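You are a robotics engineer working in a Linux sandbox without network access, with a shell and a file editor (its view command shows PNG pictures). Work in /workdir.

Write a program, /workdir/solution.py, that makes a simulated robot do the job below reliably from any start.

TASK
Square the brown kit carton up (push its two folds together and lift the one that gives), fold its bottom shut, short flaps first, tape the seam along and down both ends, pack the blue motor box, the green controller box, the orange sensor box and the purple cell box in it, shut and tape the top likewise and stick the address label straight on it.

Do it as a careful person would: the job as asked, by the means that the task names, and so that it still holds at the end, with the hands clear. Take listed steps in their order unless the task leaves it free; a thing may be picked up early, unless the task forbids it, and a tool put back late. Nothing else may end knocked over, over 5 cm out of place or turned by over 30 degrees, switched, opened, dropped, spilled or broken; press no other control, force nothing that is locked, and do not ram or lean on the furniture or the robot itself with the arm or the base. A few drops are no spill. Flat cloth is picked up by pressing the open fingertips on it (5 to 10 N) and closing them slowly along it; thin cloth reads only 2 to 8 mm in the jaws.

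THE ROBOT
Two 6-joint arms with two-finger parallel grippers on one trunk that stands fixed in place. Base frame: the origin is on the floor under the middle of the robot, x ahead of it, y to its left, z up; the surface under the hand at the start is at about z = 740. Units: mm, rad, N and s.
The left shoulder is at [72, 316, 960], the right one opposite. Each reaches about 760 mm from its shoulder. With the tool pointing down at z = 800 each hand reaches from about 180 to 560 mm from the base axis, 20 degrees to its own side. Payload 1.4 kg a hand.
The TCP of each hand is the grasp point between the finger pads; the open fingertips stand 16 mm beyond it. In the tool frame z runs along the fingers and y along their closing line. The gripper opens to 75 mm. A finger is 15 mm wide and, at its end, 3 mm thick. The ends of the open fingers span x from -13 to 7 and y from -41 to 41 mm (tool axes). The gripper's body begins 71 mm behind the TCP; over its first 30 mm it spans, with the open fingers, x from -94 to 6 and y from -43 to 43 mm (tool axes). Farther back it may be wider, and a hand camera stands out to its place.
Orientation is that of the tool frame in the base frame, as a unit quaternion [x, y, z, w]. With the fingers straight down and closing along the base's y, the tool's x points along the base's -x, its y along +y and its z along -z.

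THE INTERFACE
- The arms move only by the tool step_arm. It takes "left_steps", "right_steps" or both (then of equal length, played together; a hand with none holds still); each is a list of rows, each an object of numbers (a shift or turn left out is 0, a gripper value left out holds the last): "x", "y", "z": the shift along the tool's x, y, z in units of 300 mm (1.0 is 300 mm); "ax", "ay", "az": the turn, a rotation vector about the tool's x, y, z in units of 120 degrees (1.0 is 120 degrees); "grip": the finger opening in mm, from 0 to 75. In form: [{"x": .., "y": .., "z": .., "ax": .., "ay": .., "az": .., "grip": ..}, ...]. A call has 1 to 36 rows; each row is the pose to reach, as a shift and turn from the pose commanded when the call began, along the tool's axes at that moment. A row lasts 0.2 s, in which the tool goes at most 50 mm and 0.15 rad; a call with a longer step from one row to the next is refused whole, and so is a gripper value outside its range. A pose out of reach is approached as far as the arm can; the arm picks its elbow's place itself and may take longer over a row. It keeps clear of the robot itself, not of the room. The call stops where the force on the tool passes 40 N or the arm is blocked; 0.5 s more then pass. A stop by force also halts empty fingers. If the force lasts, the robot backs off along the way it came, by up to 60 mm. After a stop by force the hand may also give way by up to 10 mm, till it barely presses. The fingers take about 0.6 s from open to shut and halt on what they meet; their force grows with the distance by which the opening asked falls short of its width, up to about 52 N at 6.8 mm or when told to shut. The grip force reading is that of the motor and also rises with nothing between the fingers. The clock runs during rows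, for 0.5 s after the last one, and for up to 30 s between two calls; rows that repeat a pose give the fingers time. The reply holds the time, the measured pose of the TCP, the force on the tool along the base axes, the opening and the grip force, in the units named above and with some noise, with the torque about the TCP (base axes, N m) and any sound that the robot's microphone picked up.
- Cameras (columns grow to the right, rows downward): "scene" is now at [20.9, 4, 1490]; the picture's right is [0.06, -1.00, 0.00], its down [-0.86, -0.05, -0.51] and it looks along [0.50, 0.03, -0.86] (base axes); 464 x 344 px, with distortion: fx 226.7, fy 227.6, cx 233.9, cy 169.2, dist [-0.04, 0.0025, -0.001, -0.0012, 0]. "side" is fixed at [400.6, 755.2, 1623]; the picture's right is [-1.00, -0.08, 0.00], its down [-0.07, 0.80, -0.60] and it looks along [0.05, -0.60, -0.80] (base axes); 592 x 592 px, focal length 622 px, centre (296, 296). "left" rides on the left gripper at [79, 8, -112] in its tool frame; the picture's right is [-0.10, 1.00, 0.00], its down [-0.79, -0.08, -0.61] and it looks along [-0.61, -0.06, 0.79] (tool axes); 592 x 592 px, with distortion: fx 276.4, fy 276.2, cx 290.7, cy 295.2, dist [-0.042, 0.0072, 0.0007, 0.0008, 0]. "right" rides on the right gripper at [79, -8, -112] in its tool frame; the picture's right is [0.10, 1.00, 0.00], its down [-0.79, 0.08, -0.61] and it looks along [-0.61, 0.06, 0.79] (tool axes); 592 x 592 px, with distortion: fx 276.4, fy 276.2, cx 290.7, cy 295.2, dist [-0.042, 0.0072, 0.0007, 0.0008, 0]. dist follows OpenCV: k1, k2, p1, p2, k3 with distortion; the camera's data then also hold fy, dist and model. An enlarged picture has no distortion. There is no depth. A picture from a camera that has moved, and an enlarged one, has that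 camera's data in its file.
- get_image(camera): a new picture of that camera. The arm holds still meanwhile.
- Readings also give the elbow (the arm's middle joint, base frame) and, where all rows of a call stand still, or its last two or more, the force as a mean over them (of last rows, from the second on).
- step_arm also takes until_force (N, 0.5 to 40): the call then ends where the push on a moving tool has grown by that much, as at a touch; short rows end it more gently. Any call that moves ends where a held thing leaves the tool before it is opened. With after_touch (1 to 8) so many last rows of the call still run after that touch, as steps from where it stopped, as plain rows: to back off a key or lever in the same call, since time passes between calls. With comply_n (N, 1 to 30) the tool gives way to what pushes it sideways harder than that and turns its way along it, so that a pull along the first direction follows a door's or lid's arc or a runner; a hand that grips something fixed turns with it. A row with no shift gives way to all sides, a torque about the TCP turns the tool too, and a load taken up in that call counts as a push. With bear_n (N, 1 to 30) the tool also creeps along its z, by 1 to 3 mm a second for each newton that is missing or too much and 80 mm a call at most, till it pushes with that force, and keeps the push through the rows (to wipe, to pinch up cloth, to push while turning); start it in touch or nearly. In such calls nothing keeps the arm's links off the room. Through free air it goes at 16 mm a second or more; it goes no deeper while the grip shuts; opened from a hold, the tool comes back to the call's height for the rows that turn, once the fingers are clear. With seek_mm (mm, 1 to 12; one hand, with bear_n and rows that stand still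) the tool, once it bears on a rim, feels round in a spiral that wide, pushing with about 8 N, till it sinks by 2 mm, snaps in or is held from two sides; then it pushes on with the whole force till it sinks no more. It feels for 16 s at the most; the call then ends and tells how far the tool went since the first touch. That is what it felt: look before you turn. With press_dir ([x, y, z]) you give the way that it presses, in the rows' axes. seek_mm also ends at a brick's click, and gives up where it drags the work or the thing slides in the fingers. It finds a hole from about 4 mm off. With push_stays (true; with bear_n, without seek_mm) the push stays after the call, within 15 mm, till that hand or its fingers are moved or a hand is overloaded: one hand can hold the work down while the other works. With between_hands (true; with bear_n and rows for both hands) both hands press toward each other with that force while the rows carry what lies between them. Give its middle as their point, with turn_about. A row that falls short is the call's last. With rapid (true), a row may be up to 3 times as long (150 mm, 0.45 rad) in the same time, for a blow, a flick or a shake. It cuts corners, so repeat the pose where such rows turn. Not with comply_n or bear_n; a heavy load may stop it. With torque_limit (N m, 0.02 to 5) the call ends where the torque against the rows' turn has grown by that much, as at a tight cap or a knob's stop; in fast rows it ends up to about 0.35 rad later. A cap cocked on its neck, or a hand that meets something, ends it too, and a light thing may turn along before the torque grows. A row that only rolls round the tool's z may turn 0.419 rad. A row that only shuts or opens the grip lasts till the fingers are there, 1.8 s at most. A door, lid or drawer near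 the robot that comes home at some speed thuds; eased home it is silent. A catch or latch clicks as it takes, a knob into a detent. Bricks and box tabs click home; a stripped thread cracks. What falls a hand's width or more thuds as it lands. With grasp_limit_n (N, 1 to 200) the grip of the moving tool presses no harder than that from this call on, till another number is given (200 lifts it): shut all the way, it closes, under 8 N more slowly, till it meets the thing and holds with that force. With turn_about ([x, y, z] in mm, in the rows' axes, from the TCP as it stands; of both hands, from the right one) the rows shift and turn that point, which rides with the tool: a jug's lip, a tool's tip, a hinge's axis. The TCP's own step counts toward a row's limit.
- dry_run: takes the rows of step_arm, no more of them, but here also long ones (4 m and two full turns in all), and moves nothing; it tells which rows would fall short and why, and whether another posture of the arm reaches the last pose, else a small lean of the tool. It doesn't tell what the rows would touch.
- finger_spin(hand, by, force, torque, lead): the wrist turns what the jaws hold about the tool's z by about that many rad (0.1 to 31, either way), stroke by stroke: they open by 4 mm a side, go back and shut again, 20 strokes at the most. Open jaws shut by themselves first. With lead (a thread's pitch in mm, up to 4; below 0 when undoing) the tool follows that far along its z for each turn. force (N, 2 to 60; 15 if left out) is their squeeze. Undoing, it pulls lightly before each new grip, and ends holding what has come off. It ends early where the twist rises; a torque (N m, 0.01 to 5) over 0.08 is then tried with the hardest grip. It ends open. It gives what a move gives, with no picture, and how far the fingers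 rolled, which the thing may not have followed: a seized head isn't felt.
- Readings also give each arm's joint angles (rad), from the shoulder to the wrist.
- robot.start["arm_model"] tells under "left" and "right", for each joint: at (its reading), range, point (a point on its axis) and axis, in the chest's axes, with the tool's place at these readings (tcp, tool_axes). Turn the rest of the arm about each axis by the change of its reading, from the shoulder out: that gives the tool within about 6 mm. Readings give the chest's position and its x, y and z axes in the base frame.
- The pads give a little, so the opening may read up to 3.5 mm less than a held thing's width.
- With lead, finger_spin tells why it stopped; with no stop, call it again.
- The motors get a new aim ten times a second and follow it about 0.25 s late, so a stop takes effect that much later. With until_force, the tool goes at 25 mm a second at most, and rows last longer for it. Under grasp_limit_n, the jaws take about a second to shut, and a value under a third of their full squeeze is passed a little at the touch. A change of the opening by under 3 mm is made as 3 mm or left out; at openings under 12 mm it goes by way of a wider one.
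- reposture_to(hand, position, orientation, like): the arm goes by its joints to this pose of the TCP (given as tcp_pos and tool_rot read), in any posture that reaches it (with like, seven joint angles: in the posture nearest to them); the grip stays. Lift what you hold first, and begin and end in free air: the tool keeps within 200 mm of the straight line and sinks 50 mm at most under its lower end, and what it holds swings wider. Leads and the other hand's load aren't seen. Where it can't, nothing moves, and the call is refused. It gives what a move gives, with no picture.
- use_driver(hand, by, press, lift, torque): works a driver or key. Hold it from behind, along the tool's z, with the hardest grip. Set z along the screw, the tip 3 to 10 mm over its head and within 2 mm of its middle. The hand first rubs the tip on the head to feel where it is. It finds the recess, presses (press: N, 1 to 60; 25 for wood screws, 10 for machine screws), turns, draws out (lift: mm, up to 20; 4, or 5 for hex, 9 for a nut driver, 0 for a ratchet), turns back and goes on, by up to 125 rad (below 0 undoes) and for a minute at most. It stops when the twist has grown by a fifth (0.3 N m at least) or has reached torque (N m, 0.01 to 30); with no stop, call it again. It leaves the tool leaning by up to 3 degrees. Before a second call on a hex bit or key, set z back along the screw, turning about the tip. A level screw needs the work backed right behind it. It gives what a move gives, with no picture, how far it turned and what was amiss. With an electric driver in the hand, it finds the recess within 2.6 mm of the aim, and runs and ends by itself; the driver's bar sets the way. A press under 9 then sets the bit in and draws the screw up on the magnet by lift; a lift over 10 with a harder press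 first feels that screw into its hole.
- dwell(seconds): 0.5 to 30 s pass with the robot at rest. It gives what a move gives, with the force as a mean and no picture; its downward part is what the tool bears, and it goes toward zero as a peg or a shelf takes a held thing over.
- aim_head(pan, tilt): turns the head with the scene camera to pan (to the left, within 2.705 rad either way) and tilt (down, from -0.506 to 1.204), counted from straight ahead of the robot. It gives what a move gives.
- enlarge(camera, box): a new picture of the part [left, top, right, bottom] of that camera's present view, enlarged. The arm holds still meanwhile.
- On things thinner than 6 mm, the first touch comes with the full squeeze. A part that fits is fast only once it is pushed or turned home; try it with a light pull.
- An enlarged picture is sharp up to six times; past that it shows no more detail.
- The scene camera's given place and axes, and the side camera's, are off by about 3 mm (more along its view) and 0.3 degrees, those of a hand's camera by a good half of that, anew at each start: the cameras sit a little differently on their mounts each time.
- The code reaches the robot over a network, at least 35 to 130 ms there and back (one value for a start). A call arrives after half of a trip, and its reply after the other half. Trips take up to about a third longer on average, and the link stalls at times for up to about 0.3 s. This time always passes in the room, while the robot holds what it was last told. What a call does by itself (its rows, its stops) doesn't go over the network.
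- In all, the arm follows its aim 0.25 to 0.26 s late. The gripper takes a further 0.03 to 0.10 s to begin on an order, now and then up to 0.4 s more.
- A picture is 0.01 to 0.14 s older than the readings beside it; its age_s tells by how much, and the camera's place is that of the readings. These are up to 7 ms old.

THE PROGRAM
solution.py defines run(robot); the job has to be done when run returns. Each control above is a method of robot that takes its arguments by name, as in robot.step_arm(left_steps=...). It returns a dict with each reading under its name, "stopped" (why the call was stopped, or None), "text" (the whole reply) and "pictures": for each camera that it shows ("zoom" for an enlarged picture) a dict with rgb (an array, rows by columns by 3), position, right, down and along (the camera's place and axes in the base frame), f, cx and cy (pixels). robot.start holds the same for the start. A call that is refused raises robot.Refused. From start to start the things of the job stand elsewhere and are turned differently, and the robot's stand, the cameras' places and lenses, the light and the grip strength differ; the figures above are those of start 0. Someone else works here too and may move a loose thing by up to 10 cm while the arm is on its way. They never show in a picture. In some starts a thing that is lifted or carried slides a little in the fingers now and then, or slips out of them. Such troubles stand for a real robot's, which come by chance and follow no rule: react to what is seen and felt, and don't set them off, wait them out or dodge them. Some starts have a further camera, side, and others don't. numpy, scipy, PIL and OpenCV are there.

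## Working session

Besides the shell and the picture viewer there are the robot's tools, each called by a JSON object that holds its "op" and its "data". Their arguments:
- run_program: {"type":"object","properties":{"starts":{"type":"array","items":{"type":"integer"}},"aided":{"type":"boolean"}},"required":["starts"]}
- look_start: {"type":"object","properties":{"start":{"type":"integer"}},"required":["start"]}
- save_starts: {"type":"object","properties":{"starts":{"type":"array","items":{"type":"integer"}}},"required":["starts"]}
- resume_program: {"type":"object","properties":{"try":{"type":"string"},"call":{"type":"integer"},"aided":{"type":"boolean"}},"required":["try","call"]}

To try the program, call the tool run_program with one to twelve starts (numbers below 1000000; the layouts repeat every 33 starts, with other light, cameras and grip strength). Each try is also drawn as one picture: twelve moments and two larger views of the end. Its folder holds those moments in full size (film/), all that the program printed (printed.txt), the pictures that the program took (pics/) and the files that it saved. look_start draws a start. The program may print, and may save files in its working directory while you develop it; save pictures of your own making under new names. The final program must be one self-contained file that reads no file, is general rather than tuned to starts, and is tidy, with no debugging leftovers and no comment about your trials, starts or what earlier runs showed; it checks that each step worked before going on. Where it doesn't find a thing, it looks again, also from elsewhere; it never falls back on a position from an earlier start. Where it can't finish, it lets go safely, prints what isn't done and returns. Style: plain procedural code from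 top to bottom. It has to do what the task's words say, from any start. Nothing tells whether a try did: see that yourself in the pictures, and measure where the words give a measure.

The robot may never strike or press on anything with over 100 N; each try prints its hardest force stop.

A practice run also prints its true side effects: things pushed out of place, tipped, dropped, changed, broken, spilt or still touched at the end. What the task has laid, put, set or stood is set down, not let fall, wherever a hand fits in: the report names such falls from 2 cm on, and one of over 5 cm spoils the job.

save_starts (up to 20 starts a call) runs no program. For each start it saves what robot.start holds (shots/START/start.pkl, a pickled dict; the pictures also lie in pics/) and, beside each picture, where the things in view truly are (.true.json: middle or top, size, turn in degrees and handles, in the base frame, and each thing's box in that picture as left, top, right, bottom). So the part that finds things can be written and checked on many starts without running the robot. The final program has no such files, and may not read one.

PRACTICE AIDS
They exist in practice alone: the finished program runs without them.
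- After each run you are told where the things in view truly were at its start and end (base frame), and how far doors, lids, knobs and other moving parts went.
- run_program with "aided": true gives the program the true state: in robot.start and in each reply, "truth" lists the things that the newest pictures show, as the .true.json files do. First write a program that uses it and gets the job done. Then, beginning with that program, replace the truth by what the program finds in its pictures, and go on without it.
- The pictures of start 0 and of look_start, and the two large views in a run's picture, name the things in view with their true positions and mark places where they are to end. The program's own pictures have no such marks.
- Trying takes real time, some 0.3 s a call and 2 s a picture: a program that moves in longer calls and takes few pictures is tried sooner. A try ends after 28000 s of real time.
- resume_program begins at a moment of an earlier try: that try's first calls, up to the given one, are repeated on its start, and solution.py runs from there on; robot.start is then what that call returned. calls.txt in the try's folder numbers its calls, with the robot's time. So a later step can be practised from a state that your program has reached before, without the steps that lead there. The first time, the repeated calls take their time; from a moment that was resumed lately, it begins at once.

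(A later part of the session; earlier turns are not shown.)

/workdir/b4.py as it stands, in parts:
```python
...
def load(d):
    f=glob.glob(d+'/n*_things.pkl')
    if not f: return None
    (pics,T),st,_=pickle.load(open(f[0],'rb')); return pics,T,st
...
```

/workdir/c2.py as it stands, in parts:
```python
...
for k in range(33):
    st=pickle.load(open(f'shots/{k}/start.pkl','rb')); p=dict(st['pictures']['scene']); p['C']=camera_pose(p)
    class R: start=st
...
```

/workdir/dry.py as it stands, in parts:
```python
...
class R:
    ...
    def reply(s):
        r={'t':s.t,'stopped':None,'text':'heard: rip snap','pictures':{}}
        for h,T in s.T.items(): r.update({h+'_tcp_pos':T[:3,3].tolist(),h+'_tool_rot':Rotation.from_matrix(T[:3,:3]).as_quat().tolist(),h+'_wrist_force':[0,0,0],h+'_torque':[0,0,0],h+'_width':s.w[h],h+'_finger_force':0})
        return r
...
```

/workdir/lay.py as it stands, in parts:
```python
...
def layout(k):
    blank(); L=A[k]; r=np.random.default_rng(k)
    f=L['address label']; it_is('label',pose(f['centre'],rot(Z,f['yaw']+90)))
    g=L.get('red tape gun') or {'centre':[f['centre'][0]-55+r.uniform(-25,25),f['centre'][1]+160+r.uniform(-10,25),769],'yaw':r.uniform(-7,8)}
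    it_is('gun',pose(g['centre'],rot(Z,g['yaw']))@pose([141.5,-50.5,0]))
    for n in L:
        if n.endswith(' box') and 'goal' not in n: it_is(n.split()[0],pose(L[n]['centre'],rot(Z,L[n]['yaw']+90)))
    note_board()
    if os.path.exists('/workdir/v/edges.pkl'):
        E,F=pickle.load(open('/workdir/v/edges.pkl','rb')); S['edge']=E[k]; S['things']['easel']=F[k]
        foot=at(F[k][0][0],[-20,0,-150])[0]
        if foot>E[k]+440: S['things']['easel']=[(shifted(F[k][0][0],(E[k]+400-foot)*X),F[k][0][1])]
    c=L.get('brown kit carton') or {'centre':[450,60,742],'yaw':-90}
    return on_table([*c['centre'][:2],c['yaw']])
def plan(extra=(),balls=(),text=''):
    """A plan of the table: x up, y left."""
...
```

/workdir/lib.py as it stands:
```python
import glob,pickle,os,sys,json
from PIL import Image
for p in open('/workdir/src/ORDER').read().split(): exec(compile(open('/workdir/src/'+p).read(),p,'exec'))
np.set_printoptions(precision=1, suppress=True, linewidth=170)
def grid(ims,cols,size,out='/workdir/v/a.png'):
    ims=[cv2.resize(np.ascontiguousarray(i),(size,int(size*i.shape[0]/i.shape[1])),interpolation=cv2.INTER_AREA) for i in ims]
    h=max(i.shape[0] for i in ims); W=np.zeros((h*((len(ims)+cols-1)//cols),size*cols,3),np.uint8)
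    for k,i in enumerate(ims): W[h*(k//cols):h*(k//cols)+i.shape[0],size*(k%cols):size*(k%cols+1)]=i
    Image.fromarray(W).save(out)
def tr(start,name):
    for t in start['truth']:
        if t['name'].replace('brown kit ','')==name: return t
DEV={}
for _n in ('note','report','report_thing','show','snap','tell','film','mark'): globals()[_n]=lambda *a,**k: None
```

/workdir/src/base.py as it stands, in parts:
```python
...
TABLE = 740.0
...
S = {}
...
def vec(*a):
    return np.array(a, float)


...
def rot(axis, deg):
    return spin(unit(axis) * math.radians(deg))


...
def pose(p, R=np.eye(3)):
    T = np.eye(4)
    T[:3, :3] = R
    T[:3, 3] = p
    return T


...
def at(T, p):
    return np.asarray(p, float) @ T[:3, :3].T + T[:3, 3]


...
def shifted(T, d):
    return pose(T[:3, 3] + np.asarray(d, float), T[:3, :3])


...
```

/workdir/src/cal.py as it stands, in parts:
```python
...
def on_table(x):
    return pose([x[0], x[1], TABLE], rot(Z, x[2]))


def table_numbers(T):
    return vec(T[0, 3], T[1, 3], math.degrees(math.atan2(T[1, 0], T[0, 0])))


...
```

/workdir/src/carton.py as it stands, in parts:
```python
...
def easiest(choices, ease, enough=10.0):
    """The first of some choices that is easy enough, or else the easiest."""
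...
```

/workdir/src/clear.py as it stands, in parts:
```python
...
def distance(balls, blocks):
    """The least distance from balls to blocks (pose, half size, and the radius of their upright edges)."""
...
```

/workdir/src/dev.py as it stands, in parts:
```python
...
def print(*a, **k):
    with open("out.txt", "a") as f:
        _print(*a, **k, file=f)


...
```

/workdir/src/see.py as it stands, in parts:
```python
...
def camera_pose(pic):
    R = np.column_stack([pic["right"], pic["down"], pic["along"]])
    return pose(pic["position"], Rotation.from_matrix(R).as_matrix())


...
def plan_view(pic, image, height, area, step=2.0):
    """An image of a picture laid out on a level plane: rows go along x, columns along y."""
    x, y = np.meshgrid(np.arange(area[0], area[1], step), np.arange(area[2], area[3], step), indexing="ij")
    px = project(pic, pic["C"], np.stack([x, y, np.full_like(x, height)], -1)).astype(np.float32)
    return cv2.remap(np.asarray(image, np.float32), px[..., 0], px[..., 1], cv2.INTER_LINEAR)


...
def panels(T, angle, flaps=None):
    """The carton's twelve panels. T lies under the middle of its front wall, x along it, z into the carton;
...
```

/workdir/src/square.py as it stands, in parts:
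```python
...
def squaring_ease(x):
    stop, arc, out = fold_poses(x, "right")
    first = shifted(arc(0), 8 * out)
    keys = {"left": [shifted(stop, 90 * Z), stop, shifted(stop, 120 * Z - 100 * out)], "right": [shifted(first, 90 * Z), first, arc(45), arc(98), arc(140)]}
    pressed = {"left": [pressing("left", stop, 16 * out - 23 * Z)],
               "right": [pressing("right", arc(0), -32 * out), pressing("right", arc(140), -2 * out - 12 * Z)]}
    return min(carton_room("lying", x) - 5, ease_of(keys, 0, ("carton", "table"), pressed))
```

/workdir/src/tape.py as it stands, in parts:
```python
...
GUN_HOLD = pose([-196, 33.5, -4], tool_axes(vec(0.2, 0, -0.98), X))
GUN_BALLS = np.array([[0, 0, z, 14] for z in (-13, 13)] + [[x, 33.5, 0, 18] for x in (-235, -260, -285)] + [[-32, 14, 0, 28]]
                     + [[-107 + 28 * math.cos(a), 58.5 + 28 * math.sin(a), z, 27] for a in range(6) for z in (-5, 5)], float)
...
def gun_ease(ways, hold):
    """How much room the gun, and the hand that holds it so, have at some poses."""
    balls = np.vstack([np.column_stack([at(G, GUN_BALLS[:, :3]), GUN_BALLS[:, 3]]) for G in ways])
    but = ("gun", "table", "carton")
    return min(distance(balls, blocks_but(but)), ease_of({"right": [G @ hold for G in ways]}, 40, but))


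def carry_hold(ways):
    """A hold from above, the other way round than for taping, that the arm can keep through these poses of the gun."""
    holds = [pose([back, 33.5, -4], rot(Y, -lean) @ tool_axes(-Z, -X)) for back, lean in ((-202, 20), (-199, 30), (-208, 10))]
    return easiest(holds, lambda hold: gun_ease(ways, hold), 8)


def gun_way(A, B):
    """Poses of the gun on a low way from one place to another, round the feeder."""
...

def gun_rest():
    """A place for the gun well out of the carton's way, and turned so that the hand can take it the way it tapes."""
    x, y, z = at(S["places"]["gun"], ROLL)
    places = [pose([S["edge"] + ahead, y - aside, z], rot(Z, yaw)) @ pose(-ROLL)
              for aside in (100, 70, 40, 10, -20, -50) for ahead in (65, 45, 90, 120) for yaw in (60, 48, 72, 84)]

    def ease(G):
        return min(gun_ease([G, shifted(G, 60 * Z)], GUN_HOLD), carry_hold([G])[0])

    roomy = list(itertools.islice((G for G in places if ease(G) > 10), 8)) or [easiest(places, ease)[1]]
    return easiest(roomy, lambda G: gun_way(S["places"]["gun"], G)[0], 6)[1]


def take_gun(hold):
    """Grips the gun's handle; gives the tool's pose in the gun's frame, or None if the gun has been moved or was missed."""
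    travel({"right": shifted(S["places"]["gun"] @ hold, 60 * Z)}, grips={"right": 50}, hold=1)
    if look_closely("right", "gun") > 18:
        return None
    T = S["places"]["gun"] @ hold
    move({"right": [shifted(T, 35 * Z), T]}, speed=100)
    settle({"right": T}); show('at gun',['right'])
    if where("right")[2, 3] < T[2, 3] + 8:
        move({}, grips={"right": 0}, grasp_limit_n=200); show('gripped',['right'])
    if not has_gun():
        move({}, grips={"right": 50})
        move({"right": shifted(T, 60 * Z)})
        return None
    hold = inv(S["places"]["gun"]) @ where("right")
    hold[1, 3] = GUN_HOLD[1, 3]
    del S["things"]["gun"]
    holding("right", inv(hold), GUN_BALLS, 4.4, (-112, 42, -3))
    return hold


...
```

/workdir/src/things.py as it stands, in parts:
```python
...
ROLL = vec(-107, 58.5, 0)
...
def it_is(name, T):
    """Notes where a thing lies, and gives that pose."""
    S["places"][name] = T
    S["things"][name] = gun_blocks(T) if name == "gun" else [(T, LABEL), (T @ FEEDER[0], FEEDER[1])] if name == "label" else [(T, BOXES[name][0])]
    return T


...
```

View /workdir/v/a.png

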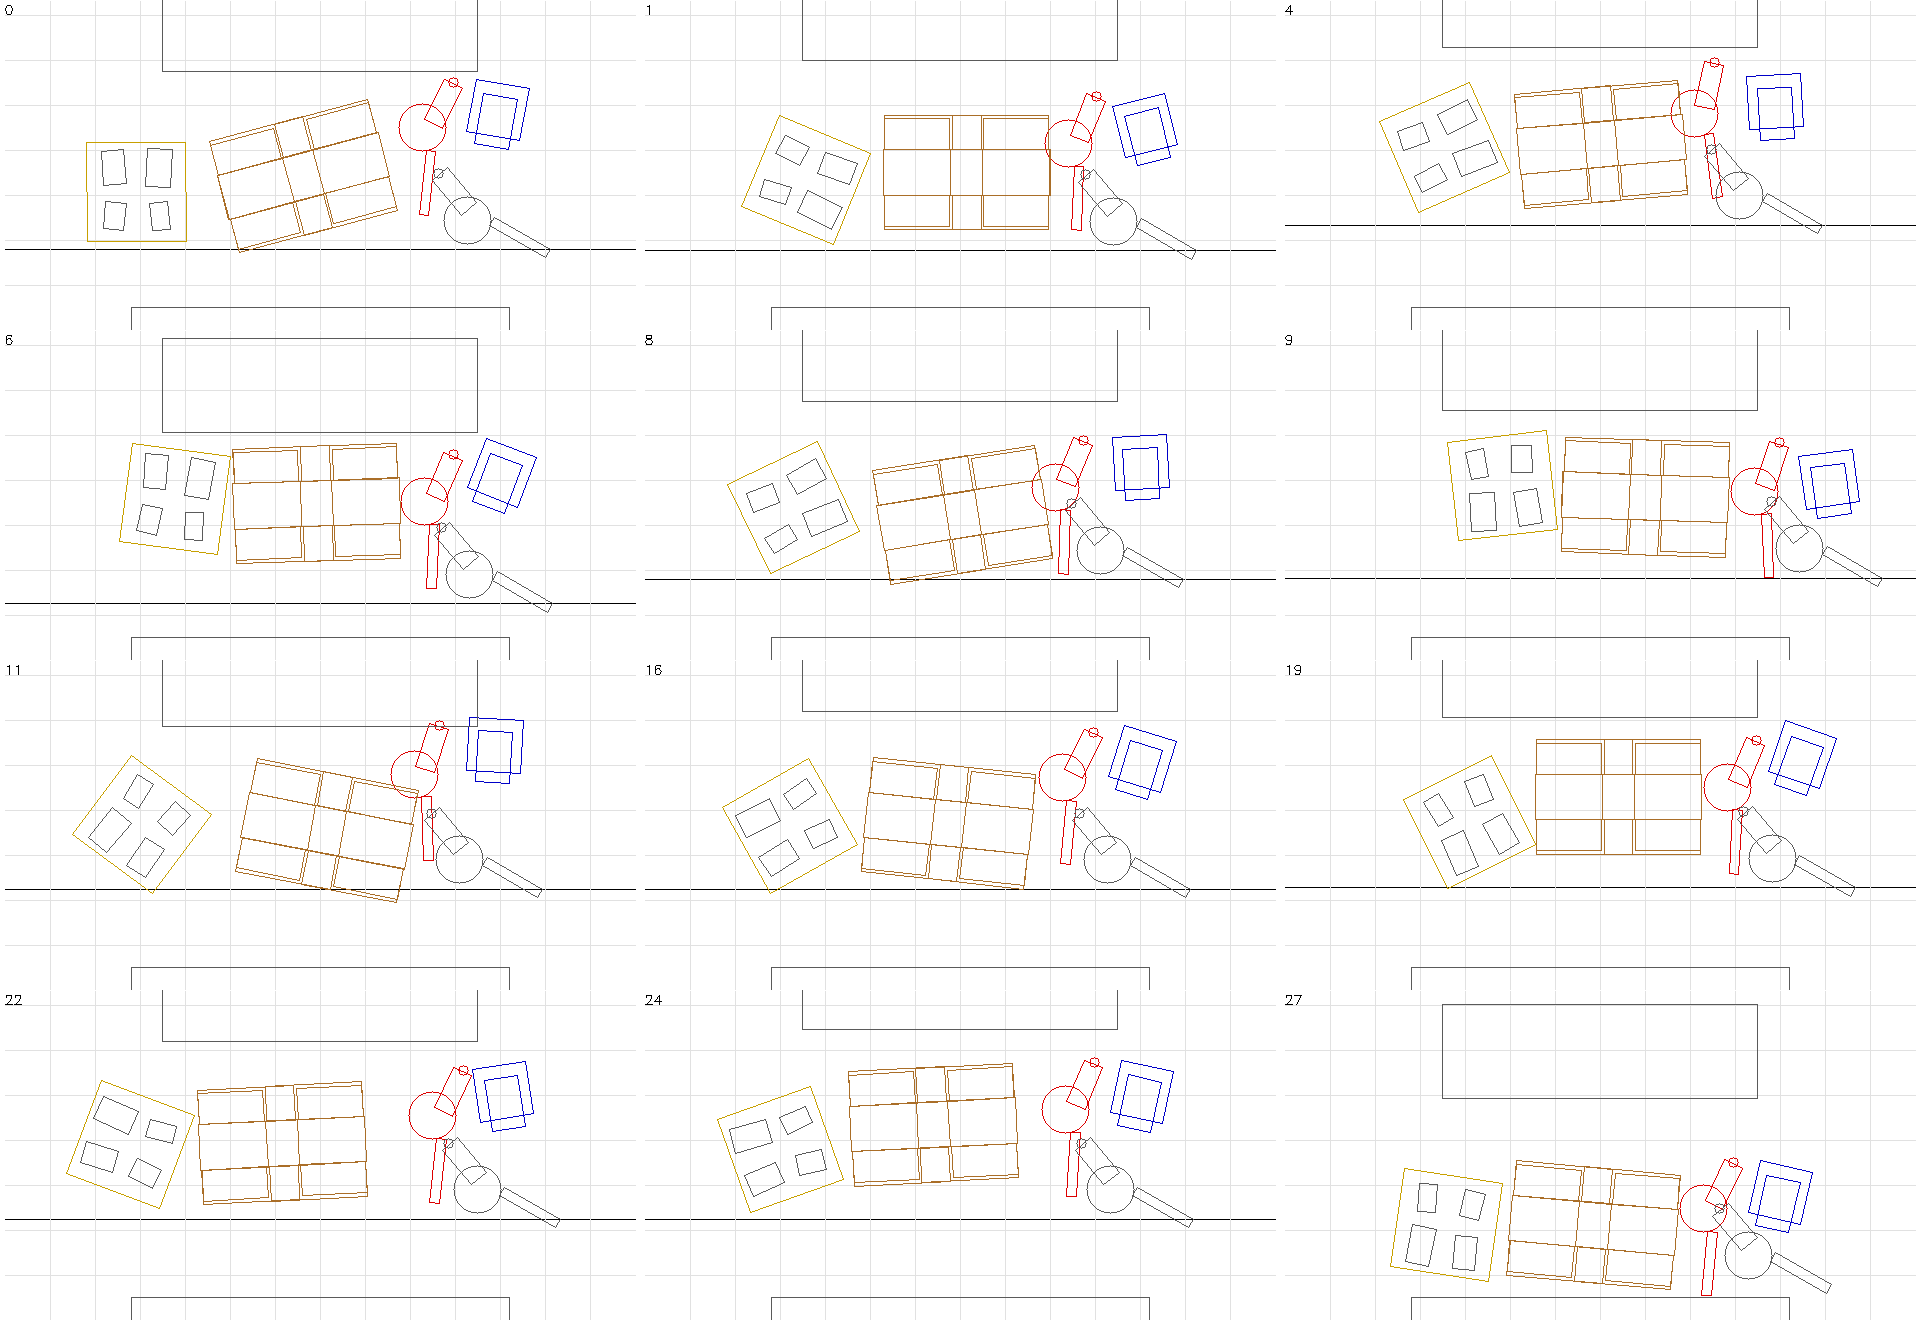

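```bash
cd /workdir; ls shots | head -50 | tr '\n' ' '; ls runs | grep -v start45 | tr '\n' ' ' | cut -c1-900; cat > f4.py <<'EOF'
from lay import *
ims=[]
for k in range(33):
    d=pickle.load(open(f'shots/{k}/start.pkl','rb')); p=dict(d['pictures']['scene']); p['C']=camera_pose(p)
    v=plan_view(p,p['rgb'],TABLE,(100,800,-900,0),3.0)[::-1,::-1].astype(np.uint8).copy()
    for y in (-400,-600,-800): cv2.line(v,(int(-y/3),225),(int(-y/3),233),(255,255,0),1)
    cv2.putText(v,str(k),(3,14),0,0.5,(255,255,0),1); ims.append(v)
grid(ims,6,300)
EOF
python3 f4.py
```

```text
0 1 10 11 12 13 14 15 16 17 18 19 2 20 21 22 23 24 25 26 27 28 29 3 30 31 32 4 5 6 7 8 9 003_start0 004_start0 005_start0 006_start12 007_start12 008_start111 008_start12 008_start78 009_start12 014_start34 014_start70 015_start34 038_start34 038_start46 038_start51 038_start53 038_start65 038_start78 073_start101 073_start102 073_start104 073_start108 073_start109 073_start110 073_start117 073_start121 073_start125 073_start126 073_start127 073_start131 
```

View /workdir/v/a.png

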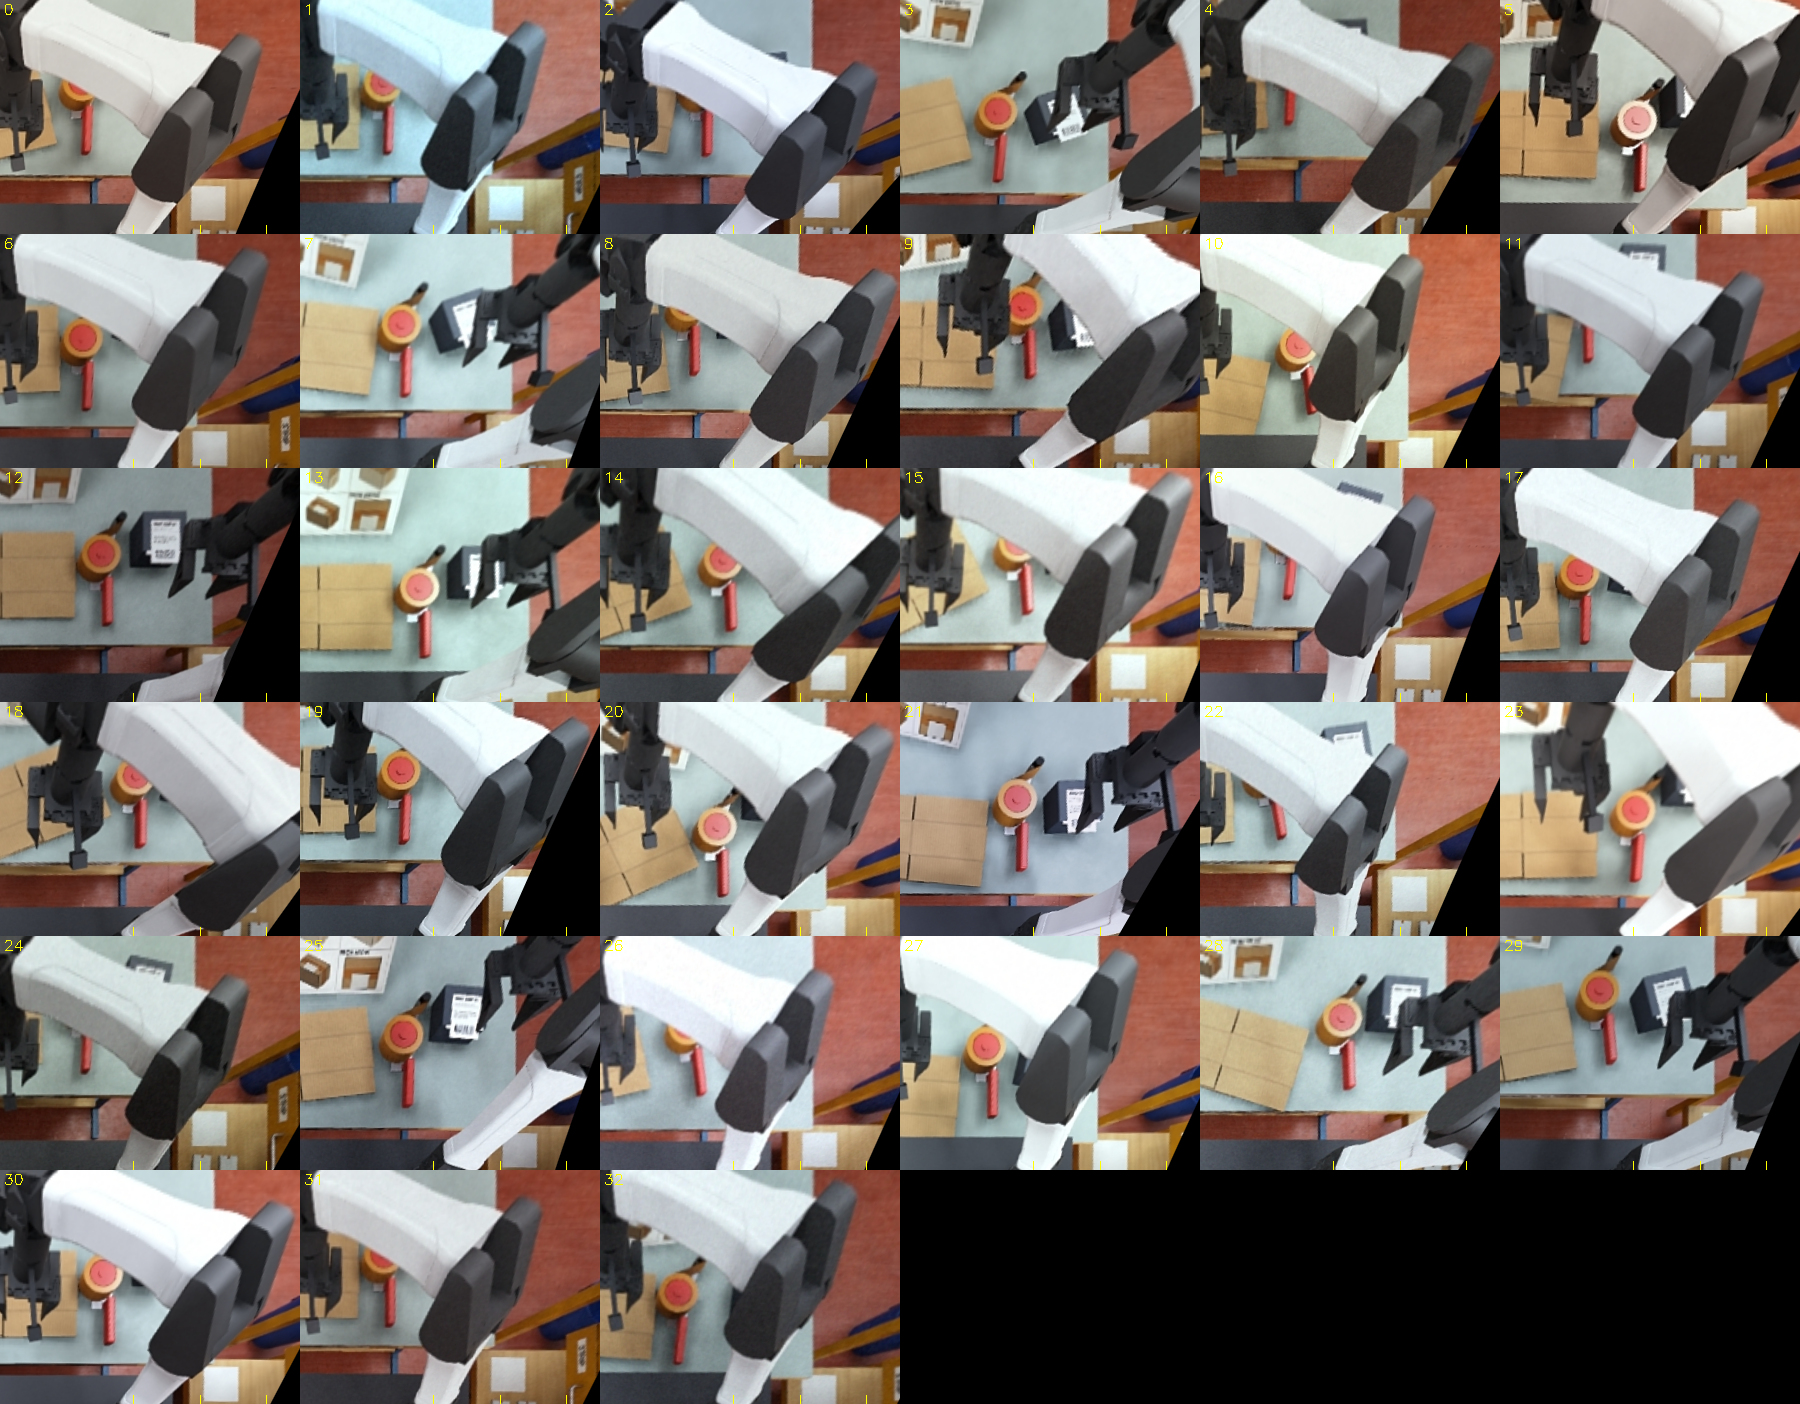

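```bash
cd /workdir; python3 - <<'EOF'
p='/workdir/lay.py'; s=open(p).read()
s=s.replace("""    return on_table([*c['centre'][:2],c['yaw']])
def plan""","""    T=on_table([*c['centre'][:2],c['yaw']])
    if 'red tape gun' not in L:
        balls=lambda G:np.column_stack([at(G,GUN_BALLS[:,:3]),GUN_BALLS[:,3]])*(1,1,0,1)+(0,0,745,0)
        while distance(balls(S['places']['gun']),list(panels(T,2).values()))<20: it_is('gun',shifted(S['places']['gun'],-4*Y))
    return T
def plan""")
open(p,'w').write(s)
p='/workdir/src/tape.py'; s=open(p).read()
a=s.index('def gun_rest'); b=s.index('def take_gun')
s=s[:a]+'''def gun_rest():
    """A place for the gun well out of the carton's way, and turned so that the hand can take it the way it tapes."""
    y, z = S["places"]["label"][1, 3], S["places"]["gun"][2, 3]
    places = [pose([S["edge"] + ahead, y + aside, z], rot(Z, yaw)) @ pose(-ROLL)
              for aside in range(-40, 201, 30) for ahead in (60, 45, 80, 110) for yaw in (72, 60, 84, 48)]

    def ease(G):
        return min(gun_ease([G, shifted(G, 60 * Z)], GUN_HOLD), carry_hold([G])[0])

    roomy = list(itertools.islice((G for G in places if ease(G) > 10), 10)) or [easiest(places, ease)[1]]
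    return easiest(roomy, lambda G: gun_way(S["places"]["gun"], G)[0], 6)[1]


'''+s[b:]
open(p,'w').write(s)
EOF
cat > f2.py <<'EOF'
from lay import *
import time
t=time.time(); R={}
for k in range(33):
    T=layout(k); S['things']['carton']=list(panels(T,2).values())
    H=S['places']['gun']; G=gun_rest(); e=gun_way(H,G)[0]; it_is('gun',G); R[k]=G
    out=[]
    for cy in (-40,-20,0,20,40,60,80):
        out.append(round(max(squaring_ease(vec(cx,cy-75,-90,2)) for cx in (445,420))))
    print(k,'edge',S['edge'],'label',table_numbers(S['places']['label']),'roll',table_numbers(G@pose(ROLL)),'way',round(e),out,round(time.time()-t),flush=True)
pickle.dump(R,open('v/rests.pkl','wb'))
EOF
timeout 570 python3 f2.py
```

```text
0 edge 279.0 label [ 563. -391.  -10.] roll [ 339. -431.   72.] way 10 [-7, -4, -1, 3, 18, 25, 25] 1
1 edge 276.0 label [ 529. -417.   14.] roll [ 336. -457.   60.] way 12 [-23, -17, 2, 12, 8, -2, -8] 2
2 edge 279.0 label [ 497. -458.    6.] roll [ 339. -438.   72.] way 11 [-5, -5, -1, 9, 1, -9, -11] 3
3 edge 225.0 label [ 411. -463.   19.] roll [ 285. -413.   60.] way 8 [-12, -1, 19, 25, 25, 25, 25] 4
4 edge 333.0 label [ 581. -391.    3.] roll [ 393. -431.   72.] way 6 [-17, -7, -6, 1, 14, 3, -2] 13
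5 edge 195.0 label [ 440. -536.    2.] roll [ 255. -516.   48.] way 9 [25, 25, 25, 21, 3, -5, -11] 14
6 edge 225.0 label [ 492. -395.  -21.] roll [ 285. -435.   60.] way 10 [-25, -23, -23, -5, 11, 5, 3] 15
7 edge 273.0 label [ 482. -470.   19.] roll [ 318. -450.   60.] way 8 [-6, 8, 22, 25, 25, 25, 25] 16
8 edge 279.0 label [ 513. -403.    3.] roll [ 339. -443.   72.] way 3 [-23, -23, -16, 4, 23, 15, 8] 25
9 edge 282.0 label [ 476. -513.    8.] roll [ 342. -463.   60.] way 12 [-3, -8, -12, -12, -11, -11, -11] 26
10 edge 201.0 label [ 460. -459.    2.] roll [ 246. -499.   48.] way 8 [-2, 18, 25, 25, 25, 25, 18] 28
11 edge 324.0 label [ 618. -387.   -3.] roll [ 384. -427.   72.] way -27 [-17, -6, -6, -3, 13, 25, 17] 37
12 edge 270.0 label [ 529. -450.    0.] roll [ 330. -490.   60.] way 9 [-10, 10, 25, 25, 25, 25, 25] 38
13 edge 195.0 label [ 429. -500.    0.] roll [ 240. -480.   48.] way 12 [25, 25, 19, 18, 11, 4, -6] 40
14 edge 273.0 label [ 514. -506.   -5.] roll [ 333. -516.   60.] way 11 [25, 25, 25, 25, 15, 8, 1] 41
15 edge 276.0 label [ 502. -494.    2.] roll [ 321. -504.   60.] way 9 [25, 25, 22, 14, 6, -4, -11] 43
16 edge 324.0 label [ 589. -398.  -17.] roll [ 384. -438.   72.] way 13 [-13, -6, -5, 5, 24, 17, 12] 44
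17 edge 225.0 label [ 443. -389.  -12.] roll [ 285. -399.   72.] way 11 [-34, -23, -23, -11, 8, 14, 3] 45
18 edge 321.0 label [ 522. -543.  -12.] roll [ 381. -493.   60.] way 8 [16, 12, 3, -4, -11, -11, -11] 47
19 edge 327.0 label [ 598. -442.  -19.] roll [ 387. -482.   72.] way 12 [-3, 9, 8, -3, -8, -12, -12] 48
20 edge 195.0 label [ 466. -490.   -3.] roll [ 255. -500.   48.] way 11 [25, 22, 15, 14, 3, -9, -11] 51
21 edge 228.0 label [ 428. -495.    2.] roll [ 273. -445.   60.] way 13 [25, 25, 25, 25, 24, 20, 14] 52
22 edge 324.0 label [ 581. -411.    9.] roll [ 384. -451.   60.] way 6 [-6, -4, 4, 20, 25, 25, 25] 54
23 edge 225.0 label [ 515. -541.    0.] roll [ 285. -581.   48.] way 9 [23, 14, 9, 2, -6, -10, -11] 56
24 edge 324.0 label [ 581. -399.  -12.] roll [ 384. -439.   72.] way 13 [-12, -6, -4, 6, 25, 25, 21] 57
25 edge 228.0 label [ 501. -439.   -4.] roll [ 288. -479.   60.] way 10 [-21, -3, 17, 25, 25, 25, 18] 58
26 edge 222.0 label [ 443. -456.   -6.] roll [ 267. -436.   60.] way 10 [-4, 16, 25, 25, 25, 25, 25] 60
27 edge 198.0 label [ 358. -395.  -13.] roll [ 243. -285.   72.] way -22 [-14, -16, -12, -15, -12, 0, 9] 71
28 edge 276.0 label [ 531. -556.   -4.] roll [ 336. -566.   48.] way 8 [25, 25, 24, 15, 6, -1, -6] 74
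29 edge 327.0 label [ 540. -463.   14.] roll [ 372. -473.   72.] way 11 [-6, 0, 19, 23, 23, 23, 23] 75
30 edge 222.0 label [ 479. -450.    0.] roll [ 282. -460.   60.] way 7 [-10, 10, 25, 25, 25, 25, 25] 79
31 edge 276.0 label [ 529. -400.    0.] roll [ 336. -440.   72.] way 12 [-17, -16, -16, 0, 14, 3, -2] 80
32 edge 195.0 label [ 364. -448.   -7.] roll [ 255. -368.   60.] way 16 [-2, 15, 25, 25, 25, 25, 25] 82
```

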